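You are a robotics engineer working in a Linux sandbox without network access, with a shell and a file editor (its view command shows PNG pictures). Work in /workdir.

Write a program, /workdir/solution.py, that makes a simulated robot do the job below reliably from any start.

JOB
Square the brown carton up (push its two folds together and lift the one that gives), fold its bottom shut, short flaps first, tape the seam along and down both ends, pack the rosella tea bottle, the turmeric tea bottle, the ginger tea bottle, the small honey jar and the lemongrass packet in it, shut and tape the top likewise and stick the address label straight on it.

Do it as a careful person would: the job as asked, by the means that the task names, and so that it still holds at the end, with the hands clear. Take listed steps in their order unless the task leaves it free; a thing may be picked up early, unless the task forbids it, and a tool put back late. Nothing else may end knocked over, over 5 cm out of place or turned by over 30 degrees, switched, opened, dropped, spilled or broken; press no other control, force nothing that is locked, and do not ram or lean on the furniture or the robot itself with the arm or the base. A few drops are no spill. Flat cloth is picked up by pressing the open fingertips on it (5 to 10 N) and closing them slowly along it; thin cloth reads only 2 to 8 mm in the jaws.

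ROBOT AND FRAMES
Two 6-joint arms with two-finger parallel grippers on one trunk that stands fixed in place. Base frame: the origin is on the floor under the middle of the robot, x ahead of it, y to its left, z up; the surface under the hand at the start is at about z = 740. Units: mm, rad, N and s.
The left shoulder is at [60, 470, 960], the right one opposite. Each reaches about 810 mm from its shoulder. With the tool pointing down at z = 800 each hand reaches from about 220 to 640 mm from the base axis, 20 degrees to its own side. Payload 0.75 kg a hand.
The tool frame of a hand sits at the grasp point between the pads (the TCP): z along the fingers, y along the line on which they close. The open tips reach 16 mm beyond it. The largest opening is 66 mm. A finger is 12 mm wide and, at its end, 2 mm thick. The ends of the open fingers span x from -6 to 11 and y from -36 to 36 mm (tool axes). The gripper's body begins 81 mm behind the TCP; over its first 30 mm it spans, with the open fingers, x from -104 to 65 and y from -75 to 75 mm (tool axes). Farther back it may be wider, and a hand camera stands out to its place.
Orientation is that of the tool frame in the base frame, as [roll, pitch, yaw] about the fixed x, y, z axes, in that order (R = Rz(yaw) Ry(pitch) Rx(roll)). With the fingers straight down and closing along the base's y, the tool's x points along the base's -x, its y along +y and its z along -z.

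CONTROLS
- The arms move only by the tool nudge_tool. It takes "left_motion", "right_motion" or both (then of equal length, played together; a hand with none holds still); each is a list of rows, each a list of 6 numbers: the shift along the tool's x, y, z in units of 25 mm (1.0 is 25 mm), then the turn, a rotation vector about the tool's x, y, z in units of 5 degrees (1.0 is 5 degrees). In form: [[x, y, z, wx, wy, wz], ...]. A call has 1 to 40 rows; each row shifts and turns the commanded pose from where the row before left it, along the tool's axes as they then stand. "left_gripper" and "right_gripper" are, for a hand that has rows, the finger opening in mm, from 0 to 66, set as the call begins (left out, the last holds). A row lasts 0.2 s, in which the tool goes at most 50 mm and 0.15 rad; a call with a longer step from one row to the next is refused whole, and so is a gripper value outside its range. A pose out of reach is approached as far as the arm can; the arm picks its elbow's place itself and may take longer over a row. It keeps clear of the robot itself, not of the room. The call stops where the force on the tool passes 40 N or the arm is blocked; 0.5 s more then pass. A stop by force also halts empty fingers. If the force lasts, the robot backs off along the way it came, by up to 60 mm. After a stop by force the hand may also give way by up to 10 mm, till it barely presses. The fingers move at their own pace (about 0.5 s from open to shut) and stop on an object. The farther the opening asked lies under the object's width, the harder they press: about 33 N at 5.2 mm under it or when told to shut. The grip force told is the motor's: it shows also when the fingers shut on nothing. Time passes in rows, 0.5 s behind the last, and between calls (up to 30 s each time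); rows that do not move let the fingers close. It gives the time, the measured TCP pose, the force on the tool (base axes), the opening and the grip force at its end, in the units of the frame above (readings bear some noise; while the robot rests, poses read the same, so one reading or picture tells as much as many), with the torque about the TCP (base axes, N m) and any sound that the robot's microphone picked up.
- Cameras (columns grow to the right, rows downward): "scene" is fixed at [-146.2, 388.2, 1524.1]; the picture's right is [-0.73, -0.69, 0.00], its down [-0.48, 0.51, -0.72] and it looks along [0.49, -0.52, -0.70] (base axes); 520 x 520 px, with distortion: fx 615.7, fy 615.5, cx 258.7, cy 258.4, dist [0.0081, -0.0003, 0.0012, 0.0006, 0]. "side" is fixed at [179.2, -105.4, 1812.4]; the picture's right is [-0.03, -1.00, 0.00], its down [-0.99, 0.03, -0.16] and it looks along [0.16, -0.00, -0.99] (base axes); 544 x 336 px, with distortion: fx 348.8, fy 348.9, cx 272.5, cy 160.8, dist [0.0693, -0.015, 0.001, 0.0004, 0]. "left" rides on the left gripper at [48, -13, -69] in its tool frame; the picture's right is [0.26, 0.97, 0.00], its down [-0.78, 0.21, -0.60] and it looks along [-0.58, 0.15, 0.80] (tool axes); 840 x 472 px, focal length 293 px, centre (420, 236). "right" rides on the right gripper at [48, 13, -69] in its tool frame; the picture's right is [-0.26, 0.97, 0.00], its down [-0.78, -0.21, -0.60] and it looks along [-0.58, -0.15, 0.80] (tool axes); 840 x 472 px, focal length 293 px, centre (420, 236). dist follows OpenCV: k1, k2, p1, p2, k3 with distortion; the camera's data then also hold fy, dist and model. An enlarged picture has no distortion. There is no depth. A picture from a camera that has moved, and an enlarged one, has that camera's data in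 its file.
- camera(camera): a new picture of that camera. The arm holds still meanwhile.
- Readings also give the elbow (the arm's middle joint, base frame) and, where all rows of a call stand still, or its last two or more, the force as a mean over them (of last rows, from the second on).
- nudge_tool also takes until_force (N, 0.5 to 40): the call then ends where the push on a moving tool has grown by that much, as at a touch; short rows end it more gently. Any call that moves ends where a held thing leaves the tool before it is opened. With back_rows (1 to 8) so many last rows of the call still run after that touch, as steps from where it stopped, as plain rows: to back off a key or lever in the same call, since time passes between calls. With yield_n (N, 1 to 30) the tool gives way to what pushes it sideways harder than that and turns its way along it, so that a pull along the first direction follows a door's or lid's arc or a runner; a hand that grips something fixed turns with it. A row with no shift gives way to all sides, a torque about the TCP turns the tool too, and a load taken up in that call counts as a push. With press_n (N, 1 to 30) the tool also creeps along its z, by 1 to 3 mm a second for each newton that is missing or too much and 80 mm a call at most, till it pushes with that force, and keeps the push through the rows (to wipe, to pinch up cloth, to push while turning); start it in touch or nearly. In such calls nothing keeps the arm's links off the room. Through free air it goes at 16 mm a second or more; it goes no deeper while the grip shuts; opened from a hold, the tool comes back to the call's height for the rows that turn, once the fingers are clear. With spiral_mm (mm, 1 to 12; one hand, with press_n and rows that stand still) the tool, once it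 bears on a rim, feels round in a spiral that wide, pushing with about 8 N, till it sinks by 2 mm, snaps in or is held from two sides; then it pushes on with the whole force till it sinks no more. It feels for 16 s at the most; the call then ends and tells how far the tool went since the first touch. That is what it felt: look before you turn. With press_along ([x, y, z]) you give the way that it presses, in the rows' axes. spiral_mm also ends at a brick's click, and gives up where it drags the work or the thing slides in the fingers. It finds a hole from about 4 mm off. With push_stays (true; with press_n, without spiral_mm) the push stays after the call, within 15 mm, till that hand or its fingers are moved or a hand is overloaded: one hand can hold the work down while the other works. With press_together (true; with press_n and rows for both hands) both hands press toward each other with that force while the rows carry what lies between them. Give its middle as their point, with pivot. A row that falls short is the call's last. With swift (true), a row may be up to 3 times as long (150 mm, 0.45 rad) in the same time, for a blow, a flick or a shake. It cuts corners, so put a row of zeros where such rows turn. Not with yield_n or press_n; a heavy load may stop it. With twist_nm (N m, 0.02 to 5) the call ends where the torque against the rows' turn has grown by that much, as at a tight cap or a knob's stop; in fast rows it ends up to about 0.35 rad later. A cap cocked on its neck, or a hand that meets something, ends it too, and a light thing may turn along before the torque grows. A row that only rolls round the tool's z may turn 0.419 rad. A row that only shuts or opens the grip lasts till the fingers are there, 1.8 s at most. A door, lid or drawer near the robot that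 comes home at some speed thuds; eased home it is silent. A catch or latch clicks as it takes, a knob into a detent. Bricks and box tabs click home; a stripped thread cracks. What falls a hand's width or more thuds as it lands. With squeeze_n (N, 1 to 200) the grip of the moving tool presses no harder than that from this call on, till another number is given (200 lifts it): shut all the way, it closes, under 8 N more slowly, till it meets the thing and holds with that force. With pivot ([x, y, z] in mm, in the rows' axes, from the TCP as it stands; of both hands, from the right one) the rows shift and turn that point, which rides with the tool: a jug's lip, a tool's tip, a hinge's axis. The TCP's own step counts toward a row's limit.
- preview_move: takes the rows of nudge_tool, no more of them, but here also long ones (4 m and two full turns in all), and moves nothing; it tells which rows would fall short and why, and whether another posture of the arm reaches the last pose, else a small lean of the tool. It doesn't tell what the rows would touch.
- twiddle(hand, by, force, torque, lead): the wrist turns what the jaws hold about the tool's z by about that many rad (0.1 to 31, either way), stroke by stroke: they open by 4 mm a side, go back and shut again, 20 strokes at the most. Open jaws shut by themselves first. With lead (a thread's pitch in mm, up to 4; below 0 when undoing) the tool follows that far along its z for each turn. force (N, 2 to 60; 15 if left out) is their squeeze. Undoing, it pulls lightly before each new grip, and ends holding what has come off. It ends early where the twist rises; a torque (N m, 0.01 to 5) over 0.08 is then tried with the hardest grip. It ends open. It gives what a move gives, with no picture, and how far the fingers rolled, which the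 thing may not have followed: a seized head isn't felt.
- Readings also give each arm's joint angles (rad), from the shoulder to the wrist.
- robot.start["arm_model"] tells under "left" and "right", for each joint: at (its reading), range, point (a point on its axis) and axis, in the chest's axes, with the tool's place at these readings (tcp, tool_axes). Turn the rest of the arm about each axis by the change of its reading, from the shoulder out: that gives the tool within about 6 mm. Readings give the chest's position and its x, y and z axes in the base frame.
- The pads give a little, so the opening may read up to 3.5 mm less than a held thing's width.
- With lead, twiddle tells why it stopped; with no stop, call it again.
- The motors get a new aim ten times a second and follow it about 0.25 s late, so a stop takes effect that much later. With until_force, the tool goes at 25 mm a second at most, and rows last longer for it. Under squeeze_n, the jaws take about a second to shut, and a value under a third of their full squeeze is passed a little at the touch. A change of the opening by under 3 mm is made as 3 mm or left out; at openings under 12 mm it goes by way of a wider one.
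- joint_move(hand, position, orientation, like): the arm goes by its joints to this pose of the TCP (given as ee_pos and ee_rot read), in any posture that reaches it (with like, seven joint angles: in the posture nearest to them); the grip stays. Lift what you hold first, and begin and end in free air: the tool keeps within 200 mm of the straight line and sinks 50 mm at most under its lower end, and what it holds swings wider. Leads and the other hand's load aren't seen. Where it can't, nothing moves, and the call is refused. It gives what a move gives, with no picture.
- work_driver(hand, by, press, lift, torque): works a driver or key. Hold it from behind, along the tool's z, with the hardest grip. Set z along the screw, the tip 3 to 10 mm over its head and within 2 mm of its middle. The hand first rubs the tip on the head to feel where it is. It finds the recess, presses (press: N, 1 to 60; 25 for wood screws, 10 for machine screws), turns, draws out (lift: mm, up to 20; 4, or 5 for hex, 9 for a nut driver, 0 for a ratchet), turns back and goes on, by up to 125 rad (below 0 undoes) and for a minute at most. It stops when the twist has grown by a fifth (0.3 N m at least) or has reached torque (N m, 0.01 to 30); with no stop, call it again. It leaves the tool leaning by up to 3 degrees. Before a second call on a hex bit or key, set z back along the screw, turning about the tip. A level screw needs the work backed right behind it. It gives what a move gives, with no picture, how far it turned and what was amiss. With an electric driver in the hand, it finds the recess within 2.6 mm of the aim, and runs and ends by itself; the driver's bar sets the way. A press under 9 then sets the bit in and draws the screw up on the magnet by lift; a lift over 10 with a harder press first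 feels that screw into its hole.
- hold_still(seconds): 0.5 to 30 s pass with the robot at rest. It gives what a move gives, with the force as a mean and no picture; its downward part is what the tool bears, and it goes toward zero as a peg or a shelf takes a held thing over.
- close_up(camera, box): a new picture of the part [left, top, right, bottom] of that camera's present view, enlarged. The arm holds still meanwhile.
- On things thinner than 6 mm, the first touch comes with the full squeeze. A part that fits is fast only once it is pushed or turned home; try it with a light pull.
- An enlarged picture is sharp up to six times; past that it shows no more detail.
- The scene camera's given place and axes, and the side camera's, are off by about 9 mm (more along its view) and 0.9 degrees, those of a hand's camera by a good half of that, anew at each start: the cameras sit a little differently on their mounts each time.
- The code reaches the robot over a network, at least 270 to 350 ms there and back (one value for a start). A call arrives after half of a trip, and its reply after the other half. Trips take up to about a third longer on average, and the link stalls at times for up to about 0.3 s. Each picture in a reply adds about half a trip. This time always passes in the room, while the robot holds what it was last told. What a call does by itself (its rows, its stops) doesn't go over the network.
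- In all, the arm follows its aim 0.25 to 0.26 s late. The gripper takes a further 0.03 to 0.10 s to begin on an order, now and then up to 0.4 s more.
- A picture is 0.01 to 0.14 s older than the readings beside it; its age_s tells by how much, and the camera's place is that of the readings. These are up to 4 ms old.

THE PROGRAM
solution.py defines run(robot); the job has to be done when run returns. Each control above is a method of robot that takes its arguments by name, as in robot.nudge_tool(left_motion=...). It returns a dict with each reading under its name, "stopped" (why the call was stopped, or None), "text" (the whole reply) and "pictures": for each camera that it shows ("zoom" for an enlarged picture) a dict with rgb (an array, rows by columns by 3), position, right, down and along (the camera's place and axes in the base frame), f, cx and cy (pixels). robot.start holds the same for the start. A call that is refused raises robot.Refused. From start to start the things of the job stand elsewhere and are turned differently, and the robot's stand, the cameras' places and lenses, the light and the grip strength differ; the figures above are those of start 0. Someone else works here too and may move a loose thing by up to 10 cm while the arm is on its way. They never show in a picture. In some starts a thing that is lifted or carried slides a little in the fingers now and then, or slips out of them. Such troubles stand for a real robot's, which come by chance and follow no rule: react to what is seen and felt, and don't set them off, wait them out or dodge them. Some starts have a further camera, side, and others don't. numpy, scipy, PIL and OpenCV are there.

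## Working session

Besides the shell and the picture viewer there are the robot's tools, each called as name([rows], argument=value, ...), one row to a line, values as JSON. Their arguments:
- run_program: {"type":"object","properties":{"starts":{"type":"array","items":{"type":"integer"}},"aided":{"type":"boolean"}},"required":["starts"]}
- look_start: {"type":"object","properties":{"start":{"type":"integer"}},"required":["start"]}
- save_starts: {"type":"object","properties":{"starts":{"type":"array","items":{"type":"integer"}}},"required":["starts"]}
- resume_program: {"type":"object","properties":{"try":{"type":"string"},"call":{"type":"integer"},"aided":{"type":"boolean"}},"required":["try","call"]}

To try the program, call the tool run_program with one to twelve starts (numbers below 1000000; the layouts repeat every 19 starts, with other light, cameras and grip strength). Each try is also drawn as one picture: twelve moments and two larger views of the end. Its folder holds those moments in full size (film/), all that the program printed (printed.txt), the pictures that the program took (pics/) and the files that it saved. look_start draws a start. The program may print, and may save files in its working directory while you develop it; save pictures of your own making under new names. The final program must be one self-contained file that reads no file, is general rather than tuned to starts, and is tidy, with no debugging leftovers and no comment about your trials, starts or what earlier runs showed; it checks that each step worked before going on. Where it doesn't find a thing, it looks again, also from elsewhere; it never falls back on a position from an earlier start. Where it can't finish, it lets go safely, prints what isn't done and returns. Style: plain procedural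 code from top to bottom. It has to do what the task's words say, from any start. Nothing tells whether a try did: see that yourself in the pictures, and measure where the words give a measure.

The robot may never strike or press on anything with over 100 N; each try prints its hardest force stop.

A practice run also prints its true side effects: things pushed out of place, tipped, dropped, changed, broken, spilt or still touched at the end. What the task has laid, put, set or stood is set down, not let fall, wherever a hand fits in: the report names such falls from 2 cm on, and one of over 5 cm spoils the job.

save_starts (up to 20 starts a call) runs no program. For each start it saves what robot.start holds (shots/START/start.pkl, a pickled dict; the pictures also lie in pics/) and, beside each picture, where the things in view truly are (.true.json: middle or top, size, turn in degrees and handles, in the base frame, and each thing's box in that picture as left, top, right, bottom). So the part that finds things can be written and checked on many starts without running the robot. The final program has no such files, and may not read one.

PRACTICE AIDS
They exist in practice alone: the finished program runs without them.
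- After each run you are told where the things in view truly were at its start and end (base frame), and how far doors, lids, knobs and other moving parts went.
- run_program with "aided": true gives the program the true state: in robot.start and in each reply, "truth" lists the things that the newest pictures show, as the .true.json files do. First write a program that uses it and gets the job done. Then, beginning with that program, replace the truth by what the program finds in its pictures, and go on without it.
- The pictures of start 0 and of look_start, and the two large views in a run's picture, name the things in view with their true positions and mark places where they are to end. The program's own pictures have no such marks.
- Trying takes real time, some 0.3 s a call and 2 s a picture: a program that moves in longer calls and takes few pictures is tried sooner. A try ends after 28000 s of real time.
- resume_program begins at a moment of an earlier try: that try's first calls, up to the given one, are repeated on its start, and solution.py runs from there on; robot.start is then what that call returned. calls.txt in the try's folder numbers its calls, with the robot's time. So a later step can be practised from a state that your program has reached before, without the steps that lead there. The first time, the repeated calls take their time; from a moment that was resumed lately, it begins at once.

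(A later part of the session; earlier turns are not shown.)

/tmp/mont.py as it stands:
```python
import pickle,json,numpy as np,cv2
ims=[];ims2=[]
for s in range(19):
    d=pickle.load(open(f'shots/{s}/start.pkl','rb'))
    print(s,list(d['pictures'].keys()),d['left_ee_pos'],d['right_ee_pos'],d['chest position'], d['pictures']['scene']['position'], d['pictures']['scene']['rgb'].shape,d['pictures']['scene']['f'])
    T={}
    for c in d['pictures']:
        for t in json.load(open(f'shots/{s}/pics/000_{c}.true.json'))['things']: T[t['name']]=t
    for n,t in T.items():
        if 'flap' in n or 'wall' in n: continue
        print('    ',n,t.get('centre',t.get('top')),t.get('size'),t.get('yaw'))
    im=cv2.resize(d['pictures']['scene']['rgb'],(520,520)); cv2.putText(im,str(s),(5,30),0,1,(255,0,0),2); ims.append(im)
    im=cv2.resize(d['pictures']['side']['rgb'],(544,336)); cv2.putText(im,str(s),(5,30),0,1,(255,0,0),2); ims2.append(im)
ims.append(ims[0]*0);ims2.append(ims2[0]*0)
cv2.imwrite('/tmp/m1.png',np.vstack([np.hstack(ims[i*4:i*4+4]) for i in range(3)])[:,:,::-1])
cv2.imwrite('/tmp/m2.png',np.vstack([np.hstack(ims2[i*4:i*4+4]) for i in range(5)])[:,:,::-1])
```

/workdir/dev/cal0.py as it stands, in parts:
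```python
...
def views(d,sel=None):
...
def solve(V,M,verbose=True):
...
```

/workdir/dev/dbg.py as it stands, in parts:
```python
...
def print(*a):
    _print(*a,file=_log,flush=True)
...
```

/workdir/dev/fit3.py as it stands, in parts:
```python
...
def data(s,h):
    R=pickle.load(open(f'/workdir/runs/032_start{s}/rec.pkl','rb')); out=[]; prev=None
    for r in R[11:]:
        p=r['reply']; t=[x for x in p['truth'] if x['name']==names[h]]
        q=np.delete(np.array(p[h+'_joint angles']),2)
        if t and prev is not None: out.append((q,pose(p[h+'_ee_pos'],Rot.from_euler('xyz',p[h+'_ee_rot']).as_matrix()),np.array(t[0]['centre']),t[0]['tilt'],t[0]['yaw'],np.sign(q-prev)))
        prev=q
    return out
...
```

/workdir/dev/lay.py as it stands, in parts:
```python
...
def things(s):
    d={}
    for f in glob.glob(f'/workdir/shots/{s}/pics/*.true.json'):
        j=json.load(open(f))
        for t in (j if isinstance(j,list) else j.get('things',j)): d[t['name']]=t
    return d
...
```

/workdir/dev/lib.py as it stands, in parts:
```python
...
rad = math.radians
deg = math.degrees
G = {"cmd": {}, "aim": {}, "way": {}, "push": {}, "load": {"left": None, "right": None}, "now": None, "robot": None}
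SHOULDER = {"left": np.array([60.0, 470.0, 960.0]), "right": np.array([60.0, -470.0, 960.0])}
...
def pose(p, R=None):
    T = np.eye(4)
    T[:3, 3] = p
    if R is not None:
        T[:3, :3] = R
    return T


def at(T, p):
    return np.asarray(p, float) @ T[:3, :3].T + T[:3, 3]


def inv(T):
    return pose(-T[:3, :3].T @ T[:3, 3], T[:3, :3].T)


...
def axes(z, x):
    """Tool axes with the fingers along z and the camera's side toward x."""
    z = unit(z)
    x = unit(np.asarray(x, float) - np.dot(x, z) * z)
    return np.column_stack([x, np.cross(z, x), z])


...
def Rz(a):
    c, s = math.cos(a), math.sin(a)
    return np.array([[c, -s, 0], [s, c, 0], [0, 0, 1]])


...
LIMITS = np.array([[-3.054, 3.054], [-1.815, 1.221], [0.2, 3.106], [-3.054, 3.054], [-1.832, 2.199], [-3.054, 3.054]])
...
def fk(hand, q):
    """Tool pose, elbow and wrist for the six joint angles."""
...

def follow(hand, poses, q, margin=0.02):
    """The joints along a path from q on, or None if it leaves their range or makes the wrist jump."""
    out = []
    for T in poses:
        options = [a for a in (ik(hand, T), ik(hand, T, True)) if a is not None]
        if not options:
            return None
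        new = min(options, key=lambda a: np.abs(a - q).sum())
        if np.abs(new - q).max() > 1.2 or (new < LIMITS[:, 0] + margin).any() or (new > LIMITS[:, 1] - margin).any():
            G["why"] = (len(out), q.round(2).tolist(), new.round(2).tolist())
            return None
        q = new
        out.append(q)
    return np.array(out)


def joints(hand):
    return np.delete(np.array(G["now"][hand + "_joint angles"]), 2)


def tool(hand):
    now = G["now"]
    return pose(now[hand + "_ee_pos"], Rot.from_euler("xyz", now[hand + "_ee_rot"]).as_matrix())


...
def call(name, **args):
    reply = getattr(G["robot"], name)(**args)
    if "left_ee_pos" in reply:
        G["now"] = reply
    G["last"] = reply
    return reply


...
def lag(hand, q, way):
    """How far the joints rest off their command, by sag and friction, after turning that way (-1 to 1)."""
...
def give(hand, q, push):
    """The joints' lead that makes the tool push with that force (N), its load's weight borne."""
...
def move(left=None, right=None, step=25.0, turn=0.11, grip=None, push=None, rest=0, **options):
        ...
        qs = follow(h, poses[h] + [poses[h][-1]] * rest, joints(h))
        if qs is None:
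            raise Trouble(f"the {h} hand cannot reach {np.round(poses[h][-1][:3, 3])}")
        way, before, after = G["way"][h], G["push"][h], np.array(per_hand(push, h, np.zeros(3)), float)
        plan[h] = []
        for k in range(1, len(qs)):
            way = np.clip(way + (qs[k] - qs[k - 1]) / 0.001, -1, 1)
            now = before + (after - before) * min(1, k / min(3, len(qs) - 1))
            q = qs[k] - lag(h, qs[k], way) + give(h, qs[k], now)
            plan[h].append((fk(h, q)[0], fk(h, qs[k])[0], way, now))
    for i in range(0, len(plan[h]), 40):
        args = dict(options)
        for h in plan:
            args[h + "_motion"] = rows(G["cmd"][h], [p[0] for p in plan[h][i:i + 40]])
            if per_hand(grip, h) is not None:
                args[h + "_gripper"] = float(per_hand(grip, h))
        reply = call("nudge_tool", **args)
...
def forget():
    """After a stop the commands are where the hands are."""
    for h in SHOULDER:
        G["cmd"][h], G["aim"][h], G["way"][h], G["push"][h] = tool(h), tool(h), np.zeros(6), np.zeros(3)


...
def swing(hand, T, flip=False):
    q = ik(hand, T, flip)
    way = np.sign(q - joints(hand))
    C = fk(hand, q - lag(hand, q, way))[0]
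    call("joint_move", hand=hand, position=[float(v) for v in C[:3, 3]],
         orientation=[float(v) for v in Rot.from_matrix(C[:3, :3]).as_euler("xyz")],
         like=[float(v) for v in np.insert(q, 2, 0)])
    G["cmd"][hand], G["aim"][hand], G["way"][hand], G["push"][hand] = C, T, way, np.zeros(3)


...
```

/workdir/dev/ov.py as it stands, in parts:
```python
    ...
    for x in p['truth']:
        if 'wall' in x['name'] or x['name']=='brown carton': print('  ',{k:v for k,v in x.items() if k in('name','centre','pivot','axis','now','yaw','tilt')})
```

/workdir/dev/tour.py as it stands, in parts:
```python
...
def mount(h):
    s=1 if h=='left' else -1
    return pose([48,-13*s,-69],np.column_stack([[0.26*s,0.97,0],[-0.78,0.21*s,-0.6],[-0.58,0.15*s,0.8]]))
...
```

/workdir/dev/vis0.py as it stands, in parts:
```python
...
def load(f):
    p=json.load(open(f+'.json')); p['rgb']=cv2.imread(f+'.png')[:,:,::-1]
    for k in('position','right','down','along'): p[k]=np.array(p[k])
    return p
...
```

```bash
cd /workdir/dev; cat > fit5.py <<'EOF'
from fit3 import *
x19,P=pickle.load(open('/tmp/cal19.pkl','rb'))
for s in (19,38):
  for h in names:
    D=data(s,h)
    def fit(name,f,n):
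        r=least_squares(f,np.r_[0,0,40,np.zeros(n)]); print(s,h,name,'pt',r.x[:3],'x',r.x[3:],'rms',r.fun.reshape(-1,3).std(0)); return r
    def B(x): return pose(SHOULDER[h]+x[:3],Rot.from_rotvec(np.radians(x[3:6])).as_matrix())@pose(-SHOULDER[h])
    fit('off     ',lambda x:np.concatenate([at(fk(h,d[0]+np.radians(np.r_[x[3:8],0]))[0],x[:3])-d[2] for d in D]),5)
    fit('off+base',lambda x:np.concatenate([at(B(np.r_[x[8:13],0])@fk(h,d[0]+np.radians(np.r_[x[3:8],0]))[0],x[:3])-d[2] for d in D]),10)
    y=x19[0 if h=='left' else 18:]
    fit('vis+base',lambda x:np.concatenate([at(B(x[3:9])@fk(h,d[0]+y[:6]+y[6:12]*d[0])[0],x[:3])-d[2] for d in D]),6)
    print(np.degrees(y[:6]),np.degrees(y[6:12]))
EOF
python3 fit5.py; python3 - <<'EOF'
import pickle
s=pickle.load(open('/workdir/shots/0/start.pkl','rb'))
print(s['arm_model'])
print(s['text'])
EOF
```

```text
19 left off      pt [ 3.93 -2.66 43.37] x [ 0.56  1.72 -2.01 -1.92  3.47] rms [1.72 2.76 2.37]
19 left off+base pt [ 4.78 -1.96 38.12] x [ 0.4   0.    0.2  -1.8   3.69 12.8  -3.86 -0.01  0.36 -0.05] rms [0.4  0.42 0.43]
19 left vis+base pt [ 4.68 -2.08 38.45] x [12.1  -3.43  0.49  0.37 -0.05 -0.91] rms [0.39 0.5  0.55]
[-0.47  0.07  0.41 -1.75  3.58 -1.33] [-0.05  0.12 -0.1   0.   -0.05  0.01]
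19 right off      pt [-10.67   0.04  44.95] x [-1.76 -0.68  0.87  4.18 -1.03] rms [1.47 1.47 1.07]
19 right off+base pt [-10.95  -0.06  46.82] x [-1.18 -0.06  0.02  3.96 -1.15 -4.16 -3.67  0.86  0.37  0.17] rms [0.66 0.56 0.53]
19 right vis+base pt [-10.99   0.02  46.27] x [-3.4  -3.47  0.8   0.31  0.4  -1.08] rms [0.69 0.77 0.54]
[-0.11 -0.42  0.59  4.01 -0.99  0.63] [-0.05 -0.07 -0.23 -0.04 -0.09 -0.05]
38 left off      pt [ 4.34 -2.53 43.42] x [ 0.56  1.65 -1.95 -1.91  3.38] rms [1.78 2.77 2.35]
38 left off+base pt [ 5.22 -1.85 38.15] x [ 0.41 -0.06  0.26 -1.78  3.61 12.97 -3.62 -0.22  0.46 -0.13] rms [0.41 0.39 0.46]
38 left vis+base pt [ 5.12 -2.01 38.43] x [12.23 -3.31  0.13  0.46 -0.14 -0.91] rms [0.4  0.43 0.57]
[-0.47  0.07  0.41 -1.75  3.58 -1.33] [-0.05  0.12 -0.1   0.   -0.05  0.01]
38 right off      pt [-13.87   0.25  43.41] x [-1.86 -0.6   0.93  4.28 -1.06] rms [1.89 1.8  1.34]
38 right off+base pt [-14.05   0.07  45.31] x [-1.27  0.3   0.26  4.07 -1.27 -3.5  -3.45  0.51  0.52 -0.3 ] rms [1.3  0.96 1.11]
38 right vis+base pt [-14.27   0.31  44.83] x [-3.55 -3.1   0.41  0.35  0.44 -1.2 ] rms [1.37 1.19 1.16]
[-0.11 -0.42  0.59  4.01 -0.99  0.63] [-0.05 -0.07 -0.23 -0.04 -0.09 -0.05]
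{'left': {'at': [0.89117, 0.20717, 0.0, 1.47637, 0.00052, 1.4755, 0.88645], 'range': [[-3.05433, 3.05433], [-1.81514, 1.22173], [0.0, 0.0], [0.03491, 3.10669], [-3.05433, 3.05433], [-1.8326, 2.19911], [-3.05433, 3.05433]], 'point': [[60.0, 470.0, -48.0], [60.0, 470.0, 0.0], [60.0, 470.0, 0.0], [135.4, 376.7, 281.3], [260.3, 222.1, 258.8], [322.7, 144.8, 247.6], [321.6, 146.2, 142.9]], 'axis': [[0.0, 0.0, -1.0], [0.7778, 0.6285, 0.0], [0.0, 0.0, 0.0], [0.7778, 0.6285, 0.0], [-0.6245, 0.7729, 0.1125], [0.7778, 0.6285, -0.0005], [0.0114, -0.0133, 0.9998]], 'slides': [False, False, False, False, False, False, False], 'tcp': [320.6, 147.5, 47.9], 'tool_axes': [[-0.9999, 0.0039, 0.0106], [0.004, 0.9999, 0.0133], [-0.0106, 0.0133, -0.9999]]}, 'right': {'at': [0.8875, 0.17767, 0.0, 1.39522, -0.0007, 1.58476, 0.88314], 'range': [[-3.05433, 3.05433], [-1.81514, 1.22173], [0.0, 0.0], [0.03491, 3.10669], [-3.05433, 3.05433], [-1.8326, 2.19911], [-3.05433, 3.05433]], 'point': [[60.0, -470.0, -48.1], [60.0, -470.0, 0.0], [60.0, -470.0, 0.0], [130.5, -383.4, 284.8], [256.8, -228.3, 284.3], [319.9, -150.8, 284.1], [318.9, -152.1, 179.4]], 'axis': [[0.0, 0.0, 1.0], [-0.7754, 0.6314, 0.0], [0.0, 0.0, 0.0], [-0.7754, 0.6314, 0.0], [0.6314, 0.7754, -0.0022], [-0.7754, 0.6314, -0.0006], [-0.0097, -0.0129, -0.9999]], 'slides': [False, False, False, False, False, False, False], 'tcp': [318.1, -153.4, 84.4], 'tool_axes': [[-1.0, -0.0033, 0.0089], [-0.0035, 0.9999, -0.0128], [-0.0089, -0.0129, -0.9999]]}}
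time_s: 0.0
left_ee_pos: [320.6, 147.5, 1007.9]
left_ee_rot: [3.128, -0.011, 3.138]
left_contact_force: [0.1, 0.2, -0.3]
left_moment: [0.0, 0.04, 0.01]
left_finger_gap: 66.0
left_grasp_force: 0.1
left_joint angles: [0.892, 0.208, 0.0, 1.477, 0.0, 1.475, 0.887]
left_elbow: [134.9, 376.9, 1241.0]
right_ee_pos: [318.0, -153.4, 1044.5]
right_ee_rot: [-3.129, -0.009, -3.138]
right_contact_force: [-1.1, -0.4, -0.5]
right_moment: [0.0, -0.02, 0.01]
right_finger_gap: 66.0
right_grasp_force: 0.1
right_joint angles: [0.887, 0.178, 0.0, 1.395, 0.0, 1.585, 0.883]
right_elbow: [130.0, -383.0, 1245.0]
chest position: [0.0, -0.2, 960.1]
chest axes: [[1.0, -0.0002, 0.0], [0.0002, 1.0, 0.0], [0.0, 0.0, 1.0]]
```

```bash
cd /workdir/dev; cat > fit6.py <<'EOF'
from fit3 import *
x19,P=pickle.load(open('/tmp/cal19.pkl','rb'))
for s in (19,38):
    D={h:data(s,h) for h in names}
    def B(x): return pose(x[:3]+[400,0,740],Rot.from_rotvec(np.radians(x[3:6])).as_matrix())@pose([-400,0,-740])
    def f(x):
        out=[]
        for k,h in enumerate(names):
            y=x19[18*k:]
            out+=[at(B(x[6:])@fk(h,d[0]+y[:6]+y[6:12]*d[0])[0],x[3*k:3*k+3])-d[2] for d in D[h]]
        return np.concatenate(out)
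    r=least_squares(f,np.r_[0,0,40,0,0,40,np.zeros(6)]); print(r.x,r.fun.reshape(-1,3).std(0))
for s in (19,14,10,5):
    x,P=pickle.load(open(f'/tmp/cal{s}.pkl','rb'))
    Q=P[(np.abs(P[:,2]-740)<20)&(P[:,0]>200)&(P[:,0]<900)&(np.abs(P[:,1])<800)]
    print(s,len(P),len(Q),np.histogram(Q[:,2],np.arange(720,761,2))[0])
EOF
python3 fit6.py; ./mont.py -c 4 -w 420 -r 33 -s 14 'l0[0-7]' 'r0[0-7]'
```

```text
[  4.52  -1.94  38.29 -10.91   0.    45.8    3.63  -9.28  -0.66   0.11   0.22  -0.87] [0.65 0.86 0.74]
[  4.93  -1.83  38.18 -14.16   0.24  44.23   3.77  -9.28  -1.02   0.15   0.21  -0.86] [1.11 1.18 1.09]
19 15329 3759 [ 19  28  51  53  73 103 119 157 212 315 407 407 384 270 213 231 214 218 150 135]
14 24781 4085 [ 18  20  25  44  51  63 112 148 194 289 376 354 298 269 243 279 345 316 340 301]
10 10147 3763 [ 27  21  27  33  46  72 122 148 223 318 463 540 377 274 237 238 261 144 104  88]
5 16208 3982 [ 36  31  58  88 119 159 227 288 442 445 401 322 295 178 200 283 142 108  90  70]
['/workdir/runs/033_start14'] 16
```

View /tmp/a.png

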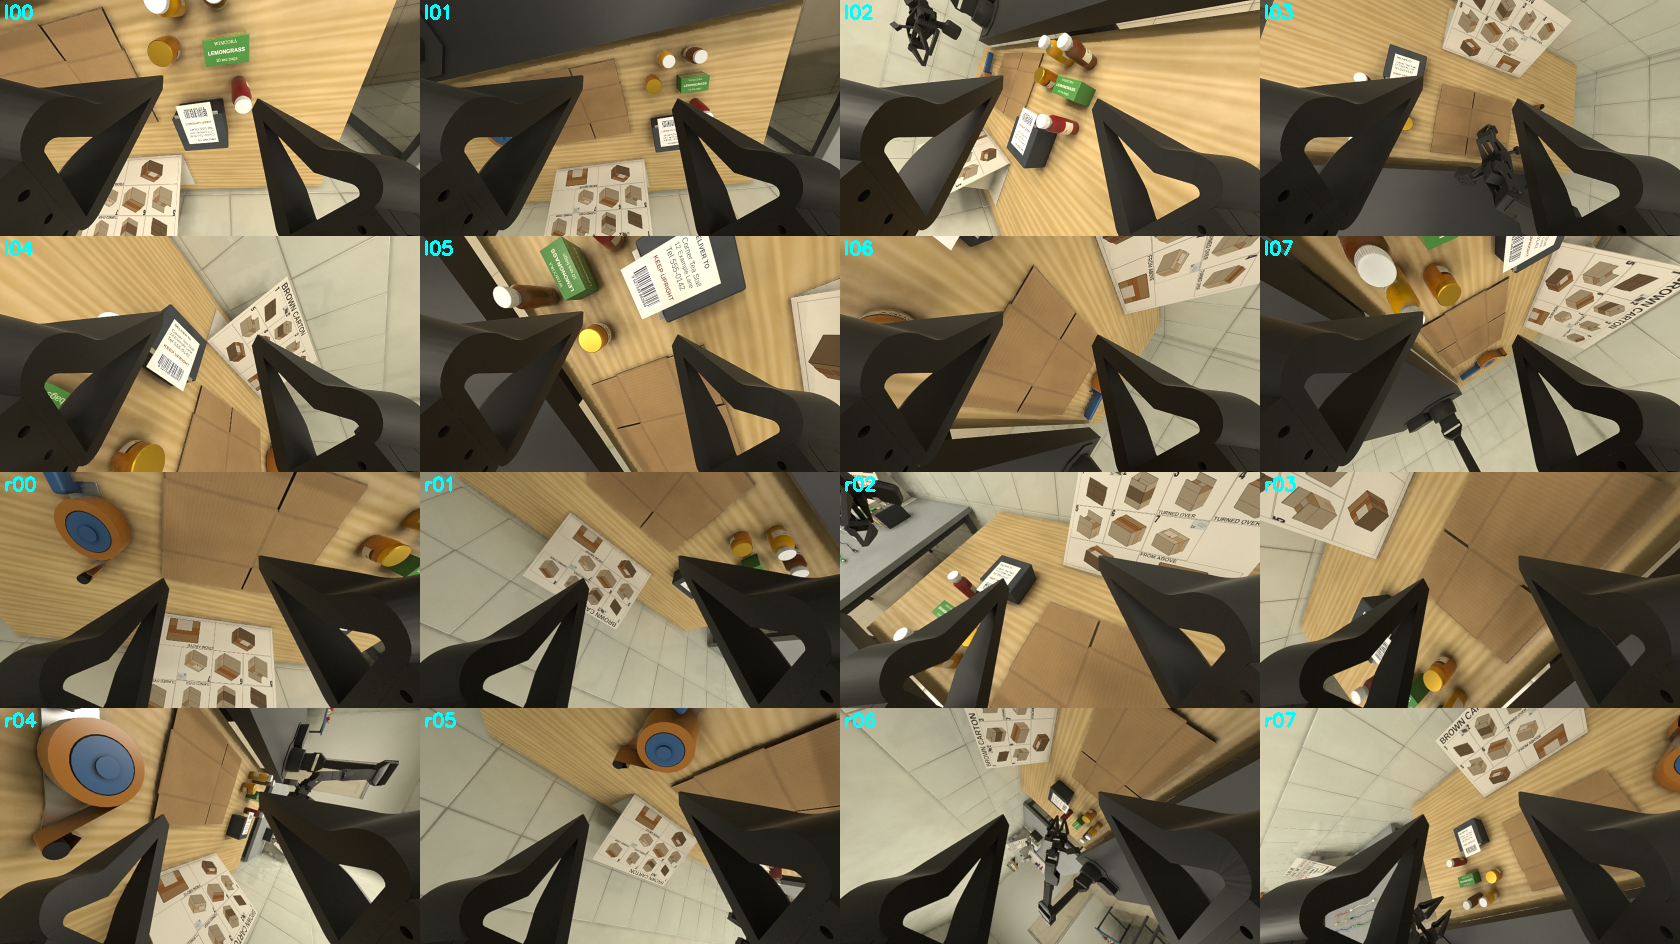

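```bash
cd /workdir/dev
./mont.py -c 5 -w 380 $(for s in $(seq 0 18); do echo /workdir/shots/$s/pics/000_scene.png; done)
```

```text
['/workdir/runs/033_start5', '/workdir/runs/033_start14', '/workdir/runs/033_start19', '/workdir/runs/033_start10'] 19
```

View /tmp/a.png

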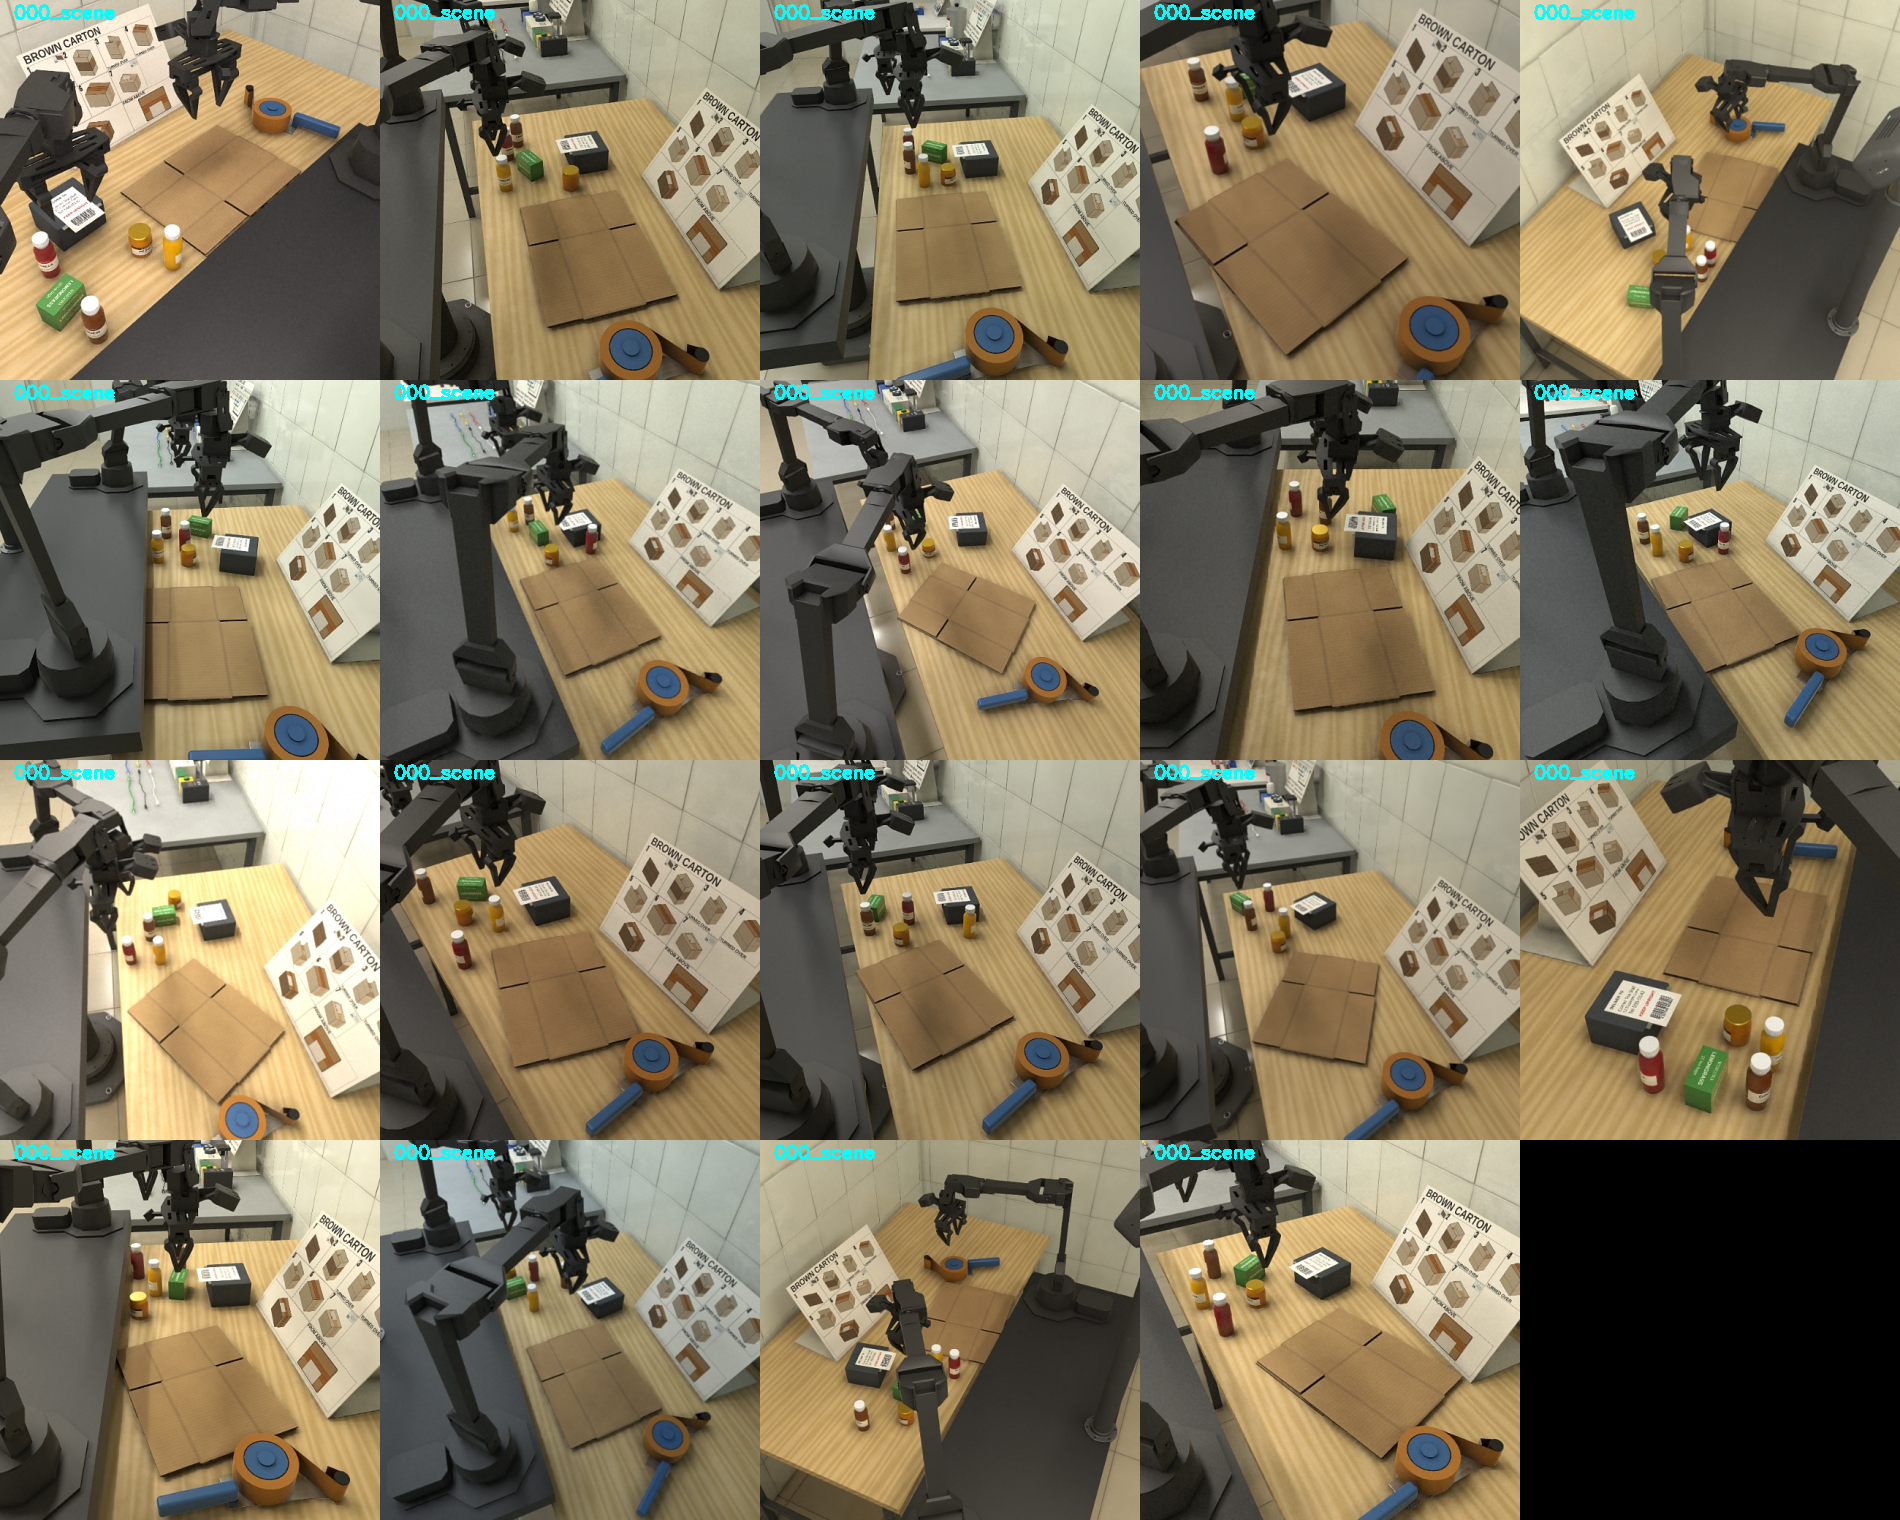

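```bash
cd /workdir/dev; cp lib.py lib_old.py
python3 - <<'EOF'
s=open('lib.py').read()
s=s.replace('''G = {"cmd": {}, "aim": {}, "way": {}, "push": {}, "load": {"left": None, "right": None}, "now": None, "robot": None}''',
'''G = {"cmd": {}, "aim": {}, "way": {}, "push": {}, "load": {"left": None, "right": None}, "now": None, "robot": None,
     "zero": {"left": np.zeros(6), "right": np.zeros(6)},
     "mount": {camera: np.zeros(6) for camera in ("left", "right", "scene", "side")}}''')
s=s.replace('''def joints(hand):
    return np.delete(np.array(G["now"][hand + "_joint angles"]), 2)


def tool(hand):
    now = G["now"]
    return pose(now[hand + "_ee_pos"], Rot.from_euler("xyz", now[hand + "_ee_rot"]).as_matrix())
''','''def read_joints(hand):
    return np.delete(np.array(G["now"][hand + "_joint angles"]), 2)


def read_tool(hand):
    now = G["now"]
    return pose(now[hand + "_ee_pos"], Rot.from_euler("xyz", now[hand + "_ee_rot"]).as_matrix())


def joints(hand):
    return read_joints(hand) + G["zero"][hand]


def tool(hand):
    """Where the tool truly is: its reading, corrected by the joints' zeros."""
    return fk(hand, joints(hand))[0] @ inv(fk(hand, read_joints(hand))[0]) @ read_tool(hand)
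''')
s=s.replace('''if np.abs(new - q).max() > 1.2 or (new < LIMITS[:, 0] + margin).any() or (new > LIMITS[:, 1] - margin).any():''',
'''if np.abs(new - q).max() > 1.2 or not within(new - G["zero"][hand], margin):''')
s=s.replace('''def follow(hand, poses, q, margin=0.02):''','''def within(q, margin):
    return (q > LIMITS[:, 0] + margin).all() and (q < LIMITS[:, 1] - margin).all()


def follow(hand, poses, q, margin=0.02):''')
s=s.replace('''q = qs[k] - lag(h, qs[k], way) + give(h, qs[k], now)''','''q = qs[k] - lag(h, qs[k], way) + give(h, qs[k], now) - G["zero"][h]''')
s=s.replace('''= tool(h), tool(h), np.zeros(6), np.zeros(3)''','''= read_tool(h), tool(h), np.zeros(6), np.zeros(3)''')
s=s.replace('''    C = fk(hand, q - lag(hand, q, way))[0]
''','''    q = q - lag(hand, q, way) - G["zero"][hand]
    C = fk(hand, q)[0]
''')
open('lib.py','w').write(s)
EOF
cat > cam.py <<'EOF'


def small(x):
    return pose(x[:3], Rot.from_rotvec(x[3:6]).as_matrix())


def camera_pose(view, zero, mount):
    camera, T = view["camera"], view["given"]
    if camera in SHOULDER:
        T = fk(camera, view["q"] + zero[camera])[0] @ view["in tool"]
    return T @ small(mount[camera])


def as_view(camera, p):
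    R = Rot.from_matrix(np.column_stack([p["right"], p["down"], p["along"]])).as_matrix()
    view = {"camera": camera, "rgb": np.ascontiguousarray(p["rgb"]), "given": pose(p["position"], R),
            "K": np.array([[p["f"], 0, p["cx"]], [0, p.get("fy", p["f"]), p["cy"]], [0, 0, 1.0]]),
            "dist": np.array(p.get("dist", np.zeros(5)), float)}
    if camera in SHOULDER:
        view["q"] = read_joints(camera)
        view["in tool"] = inv(fk(camera, view["q"])[0]) @ view["given"]
    view["T"] = camera_pose(view, G["zero"], G["mount"])
    return view


def picture(camera, box=None):
    if box is None:
        return as_view(camera, call("camera", camera=camera)["pictures"][camera])
    return as_view(camera, call("close_up", camera=camera, box=box)["pictures"]["zoom"])


def project(view, points):
    d = at(inv(view["T"]), points)
    depth = np.maximum(d[..., 2], 1e-3)
    x, y = np.clip(d[..., 0] / depth, -2, 2), np.clip(d[..., 1] / depth, -2, 2)
    k1, k2, p1, p2, k3 = view["dist"]
    r = np.minimum(x * x + y * y, 1.5)
    s = 1 + r * (k1 + r * (k2 + r * k3))
    x, y = x * s + 2 * p1 * x * y + p2 * (r + 2 * x * x), y * s + p1 * (r + 2 * y * y) + 2 * p2 * x * y
    K = view["K"]
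    return np.stack([K[0, 2] + K[0, 0] * x, K[1, 2] + K[1, 1] * y], -1)


def rays(view, pixels):
    """Unit rays in the camera's axes."""
    flat = cv2.undistortPoints(np.asarray(pixels, float).reshape(-1, 1, 2), view["K"], view["dist"])[:, 0]
    d = np.c_[flat, np.ones(len(flat))]
    return d / np.linalg.norm(d, axis=1, keepdims=True)


def close_view(camera, point, radius):
    """An enlarged picture of a fixed camera round a point."""
    view = G["fixed"][camera]
    rows_, columns = view["rgb"].shape[:2]
    u, v = project(view, point)
    h = min(view["K"][0, 0] * radius / at(inv(view["T"]), point)[2], rows_ / 2)
    w = h * columns / rows_
    u, v = np.clip(u, w, columns - w), np.clip(v, h, rows_ - h)
    return picture(camera, [int(u - w), int(v - h), int(u + w), int(v + h)])
EOF
cat > cal.py <<'EOF'


def features(view):
    grey = cv2.cvtColor(view["rgb"], cv2.COLOR_RGB2GRAY)
    lit = (cv2.GaussianBlur(grey, (0, 0), 4) > 70).astype(np.uint8)
    points, d = cv2.SIFT_create(1500, contrastThreshold=0.02, enable_precise_upscale=True).detectAndCompute(grey, lit)
    if len(points) < 2:
        return np.zeros((0, 3)), np.zeros((0, 128))
    return rays(view, [p.pt for p in points]), np.sqrt(d / (d.sum(1, keepdims=True) + 1e-6))


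def matches(views):
    """Rows of two views' numbers and the rays along which they see the same spot."""
    found = [features(v) for v in views]
    out = []
    for i, (rays_a, a) in enumerate(found):
        for j, (rays_b, b) in enumerate(found[:i]):
            if len(a) and len(b) and np.linalg.norm(views[i]["T"][:3, 3] - views[j]["T"][:3, 3]) > 40:
                alike = a @ b.T
                n, k = np.arange(len(a)), alike.argmax(1)
                best, mutual = alike[n, k], alike.argmax(0)[k] == n
                alike[n, k] = 0
                good = mutual & (1 - best < 0.64 * (1 - alike.max(1)))
                out.append(np.c_[np.tile([i, j], (good.sum(), 1)), rays_a[good], rays_b[k[good]]])
    return np.vstack(out)


def corrections(x):
    """Joint zeros and camera mounts for 36 unknowns, each in units of its likely size."""
    x = x.reshape(6, 6)
    zero = {h: x[i] * np.radians([1.0, 0.6, 0.6, 3, 3, 3]) for i, h in enumerate(SHOULDER)}
    size = {"left": 0.5, "right": 0.5, "scene": 1, "side": 1}
    return zero, {c: x[2 + i] * np.repeat([8, rad(0.8)], 3) * k for i, (c, k) in enumerate(size.items())}


def misses(views, pairs, x):
    """By what angle each pair of rays fails to meet, and whether they meet ahead of both cameras."""
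    T = np.array([camera_pose(v, *corrections(x)) for v in views])
    A, B = T[pairs[:, 0].astype(int)], T[pairs[:, 1].astype(int)]
    a, b = np.einsum("nij,nj->ni", A[:, :3, :3], pairs[:, 2:5]), np.einsum("nij,nj->ni", B[:, :3, :3], pairs[:, 5:8])
    base = B[:, :3, 3] - A[:, :3, 3]
    na, nb, c = np.cross(base, a), np.cross(base, b), np.cross(a, b)
    depth = np.minimum((nb * c).sum(1), (na * c).sum(1)) / ((c * c).sum(1) + 1e-12)
    return (na * b).sum(1) / np.sqrt((na ** 2 + nb ** 2).sum(1)), depth > 150


def adjust(views):
    """Find the joints' zeros and the cameras' mounts under which all views agree; returns how many rays agree."""
    x, pairs = np.zeros(36), matches(views)
    miss, ahead = misses(views, pairs, x)
    pairs = pairs[ahead & (np.abs(miss) < 0.15)]
    for scale in (0.05, 0.03, 0.02, 0.012, 0.008, 0.005, 0.003, 0.002, 0.002, 0.0015, 0.0015, 0.0015):
        miss, ahead = misses(views, pairs, x)
        weight = ahead / (1 + (miss / scale) ** 2) / scale / 2
        J = np.array([(misses(views, pairs, x + d)[0] - miss) / 1e-3 for d in np.eye(36) * 1e-3]).T * weight[:, None]
        x -= np.linalg.solve(J.T @ J + np.eye(36), J.T @ (weight * miss) + x)
    G["zero"], G["mount"] = corrections(x)
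    for view in views:
        view["T"] = camera_pose(view, G["zero"], G["mount"])
    return int((np.abs(misses(views, pairs, x)[0]) < 0.003).sum())
EOF
cat > off.py <<'EOF'
"""offline helpers: the program's modules in one namespace + saved pictures as views"""
import glob,json,pickle,sys,time,os
for _f in ('lib.py','cam.py','cal.py','see.py'):
    if os.path.exists('/workdir/dev/'+_f): exec(compile(open('/workdir/dev/'+_f).read(),_f,'exec'))
np.set_printoptions(precision=2,suppress=True,linewidth=200)
from lay import things
def loadview(f,cam=None):
    p=json.load(open(f+'.json')); p['rgb']=cv2.imread(f+'.png')[:,:,::-1]; n=os.path.basename(f)
    cam=cam or p.get('camera') or ('scene' if 'scene' in n else 'side' if 'side' in n else 'left' if n[0]=='l' else 'right')
    G['now']=p.get('now'); v=as_view(cam,p); v['name']=n; v['truth']=p.get('truth'); return v
def tourviews(d):
    names=[os.path.basename(f)[:-5] for f in sorted(glob.glob(d+'/*.json'))]
    return [loadview(d+'/'+n) for n in names if n!='tmp' and not(n[:5] in('scene','side0','side1') and not n.endswith('15'))]
def rect(v,T,xs,ys,s=2,grid=0):
    x,y=np.meshgrid(np.arange(xs[0],xs[1],1/s),np.arange(ys[1],ys[0],-1/s))
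    uv=project(v,at(T,np.stack([x,y,0*x],-1))).astype(np.float32)
    return cv2.remap(v['rgb'],uv[...,0],uv[...,1],cv2.INTER_CUBIC)
def show(ims,c=3,f='/tmp/a.png'):
    h=max(i.shape[0] for i in ims); w=max(i.shape[1] for i in ims)
    ims=[np.pad(i if i.ndim==3 else np.dstack([i]*3),((0,h-i.shape[0]),(0,w-i.shape[1]),(0,0))) for i in ims]
    c=min(c,len(ims)); ims+=[ims[0]*0]*(-len(ims)%c)
    cv2.imwrite(f,np.vstack([np.hstack(ims[i:i+c]) for i in range(0,len(ims),c)])[:,:,::-1])
EOF
cat > t1.py <<'EOF'
from off import *
import fit3
from scipy.optimize import least_squares
for s in (19,14,10,5):
    G['zero'],G['mount']=corrections(np.zeros(36))
    V=tourviews(f'/workdir/runs/033_start{s}'); t=time.time(); n=adjust(V)
    print(s,n,round(time.time()-t),{h:np.degrees(z) for h,z in G['zero'].items()})
    print('   ',{h:np.r_[z[:3],np.degrees(z[3:])].round(1) for h,z in G['mount'].items()})
    pickle.dump((G['zero'],G['mount']),open(f'/workdir/dev/cal{s}.pkl','wb'))
    if s==19:
        D={h:fit3.data(s,h) for h in SHOULDER}
        def B(x): return pose(x[:3]+[400,0,740],Rot.from_rotvec(np.radians(x[3:6])).as_matrix())@pose([-400,0,-740])
        f=lambda x:np.concatenate([at(B(x[6:])@fk(h,d[0]+G['zero'][h])[0],x[3*k:3*k+3])-d[2] for k,h in enumerate(SHOULDER) for d in D[h]])
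        r=least_squares(f,np.r_[0,0,40,0,0,40,np.zeros(6)]); print(r.x,r.fun.reshape(-1,3).std(0))
EOF
python3 t1.py
```

```text
19 15802 12 {'left': array([-0.65,  0.52, -0.24, -1.78,  3.62, -1.57]), 'right': array([-0.31, -0.14, -0.2 ,  3.97, -1.04,  0.48])}
    {'left': array([-1. , -3.8,  5.3,  0.2, -0.2, -0.2]), 'right': array([ 3.5,  2.4, 11.6, -0.8,  0.1,  0. ]), 'scene': array([  7.3,  -2.5, -13.1,  -0.1,  -0.3,  -1.3]), 'side': array([-7.6, -1.3,  2. ,  0.9, -0.3, -0.9])}
[  4.37  -2.03  39.31 -11.     0.08  46.74   1.76  -8.84  -0.25   0.15   0.18  -0.83] [0.67 0.75 0.76]
14 25438 12 {'left': array([-2.05, -0.19,  0.1 ,  5.32, -0.47,  0.46]), 'right': array([ 0.05,  0.13, -0.11,  0.04, -1.34,  1.78])}
    {'left': array([ 2.1,  3.4, -7.1, -0.2,  0.3,  0. ]), 'right': array([ 0.3, -2.2, -6.8, -0.3,  0. ,  0.3]), 'scene': array([-1.1, -8.2,  0.2, -0.9,  0. , -0.1]), 'side': array([ 2.4,  0.3, -4. ,  0. ,  0.1, -0.6])}
10 9896 10 {'left': array([ 2.69,  0.8 , -0.84, -4.44, -2.98,  1.62]), 'right': array([-1.36,  0.19, -0.23,  0.31,  2.34, -2.04])}
    {'left': array([ 2.4, -1.1, -0.1,  0.2,  0.1,  0.1]), 'right': array([ 4.7,  0.4, -0.7, -0.1,  0. , -0. ]), 'scene': array([-21.8,   8.6, -16.5,  -0.3,   0.4,   1.1]), 'side': array([-6.1,  6.6, -2.3,  0.6,  0.1,  1.6])}
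5 16615 9 {'left': array([-0.51,  0.55, -0.35,  0.75,  2.6 ,  1.38]), 'right': array([0.13, 0.12, 0.22, 0.04, 1.01, 2.26])}
    {'left': array([10.9, -0.9, -2.1, -0. , -0.5, -0.6]), 'right': array([ 0.9,  3.1, -3.2,  0.3,  0.2,  0.1]), 'scene': array([ -7.2, -10.3,  -9.4,   0.2,  -0.7,  -0.4]), 'side': array([ 3. ,  4. ,  2.6,  0.3,  0.1, -0.1])}
```

```bash
cd /workdir/dev; cat > t2.py <<'EOF'
from off import *
s=14
G['zero'],G['mount']=pickle.load(open(f'cal{s}.pkl','rb'))
V={v['name']:v for v in tourviews(f'/workdir/runs/033_start{s}')}
d=things(s); c=d['brown carton']; C=pose([*c['centre'][:2],753],Rz(rad(c['yaw'])))
ims=[]
for n in ('side15','zsideC','zsceneC','l00','r00','l06'):
    k=1.3
    im=rect(V[n],C,(-150,300),(-180,180),k).copy()
    px=lambda x,y:(int((x+150)*k),int((180-y)*k))
    for x in(-110,40,260): 
        for y in(-140.5,140.5): cv2.drawMarker(im,px(x,y),(0,0,255),cv2.MARKER_CROSS,14,1)
    cv2.putText(im,n,(3,14),0,.55,(255,0,0),2); ims.append(im)
show(ims,3)
print({n:(t.get('centre'),t.get('yaw'),t.get('size')) for n,t in d.items()})
EOF
python3 t2.py
```

```text
{'brown carton': ([363.0, -75.0, 742.0], -90.0, [220.0, 131.0, 4.0]), 'rosella tea bottle': ([421.0, 278.0, 795.0], 113.0, [39.0, 39.0, 111.0]), 'brown carton inside': (None, -90.0, [208.0, 138.0]), 'turmeric tea bottle': ([247.0, 180.0, 795.0], -92.0, [39.0, 39.0, 111.0]), 'ginger tea bottle': ([251.0, 255.0, 795.0], -106.0, [39.0, 39.0, 111.0]), 'small honey jar': ([316.0, 140.0, 772.0], 88.0, [50.0, 50.0, 64.0]), 'lemongrass packet': ([334.0, 259.0, 770.0], 87.0, [80.0, 45.0, 60.0]), 'address label': ([478.0, 175.0, 815.0], -90.0, [76.0, 114.0, 0.0]), 'brown carton left wall': ([363.0, -40.0, 748.0], None, None), 'brown carton left bottom flap': ([263.0, -40.0, 748.0], None, None),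 'brown carton front bottom flap': ([259.0, -75.0, 742.0], None, None), 'brown carton left top flap': ([463.0, -40.0, 748.0], None, None), 'brown carton front top flap': ([467.0, -75.0, 742.0], None, None), 'brown carton back wall': ([363.0, -225.0, 751.0], None, None), 'brown carton back bottom flap': ([259.0, -225.0, 751.0], None, None), 'brown carton back top flap': ([467.0, -225.0, 751.0], None, None)}
```

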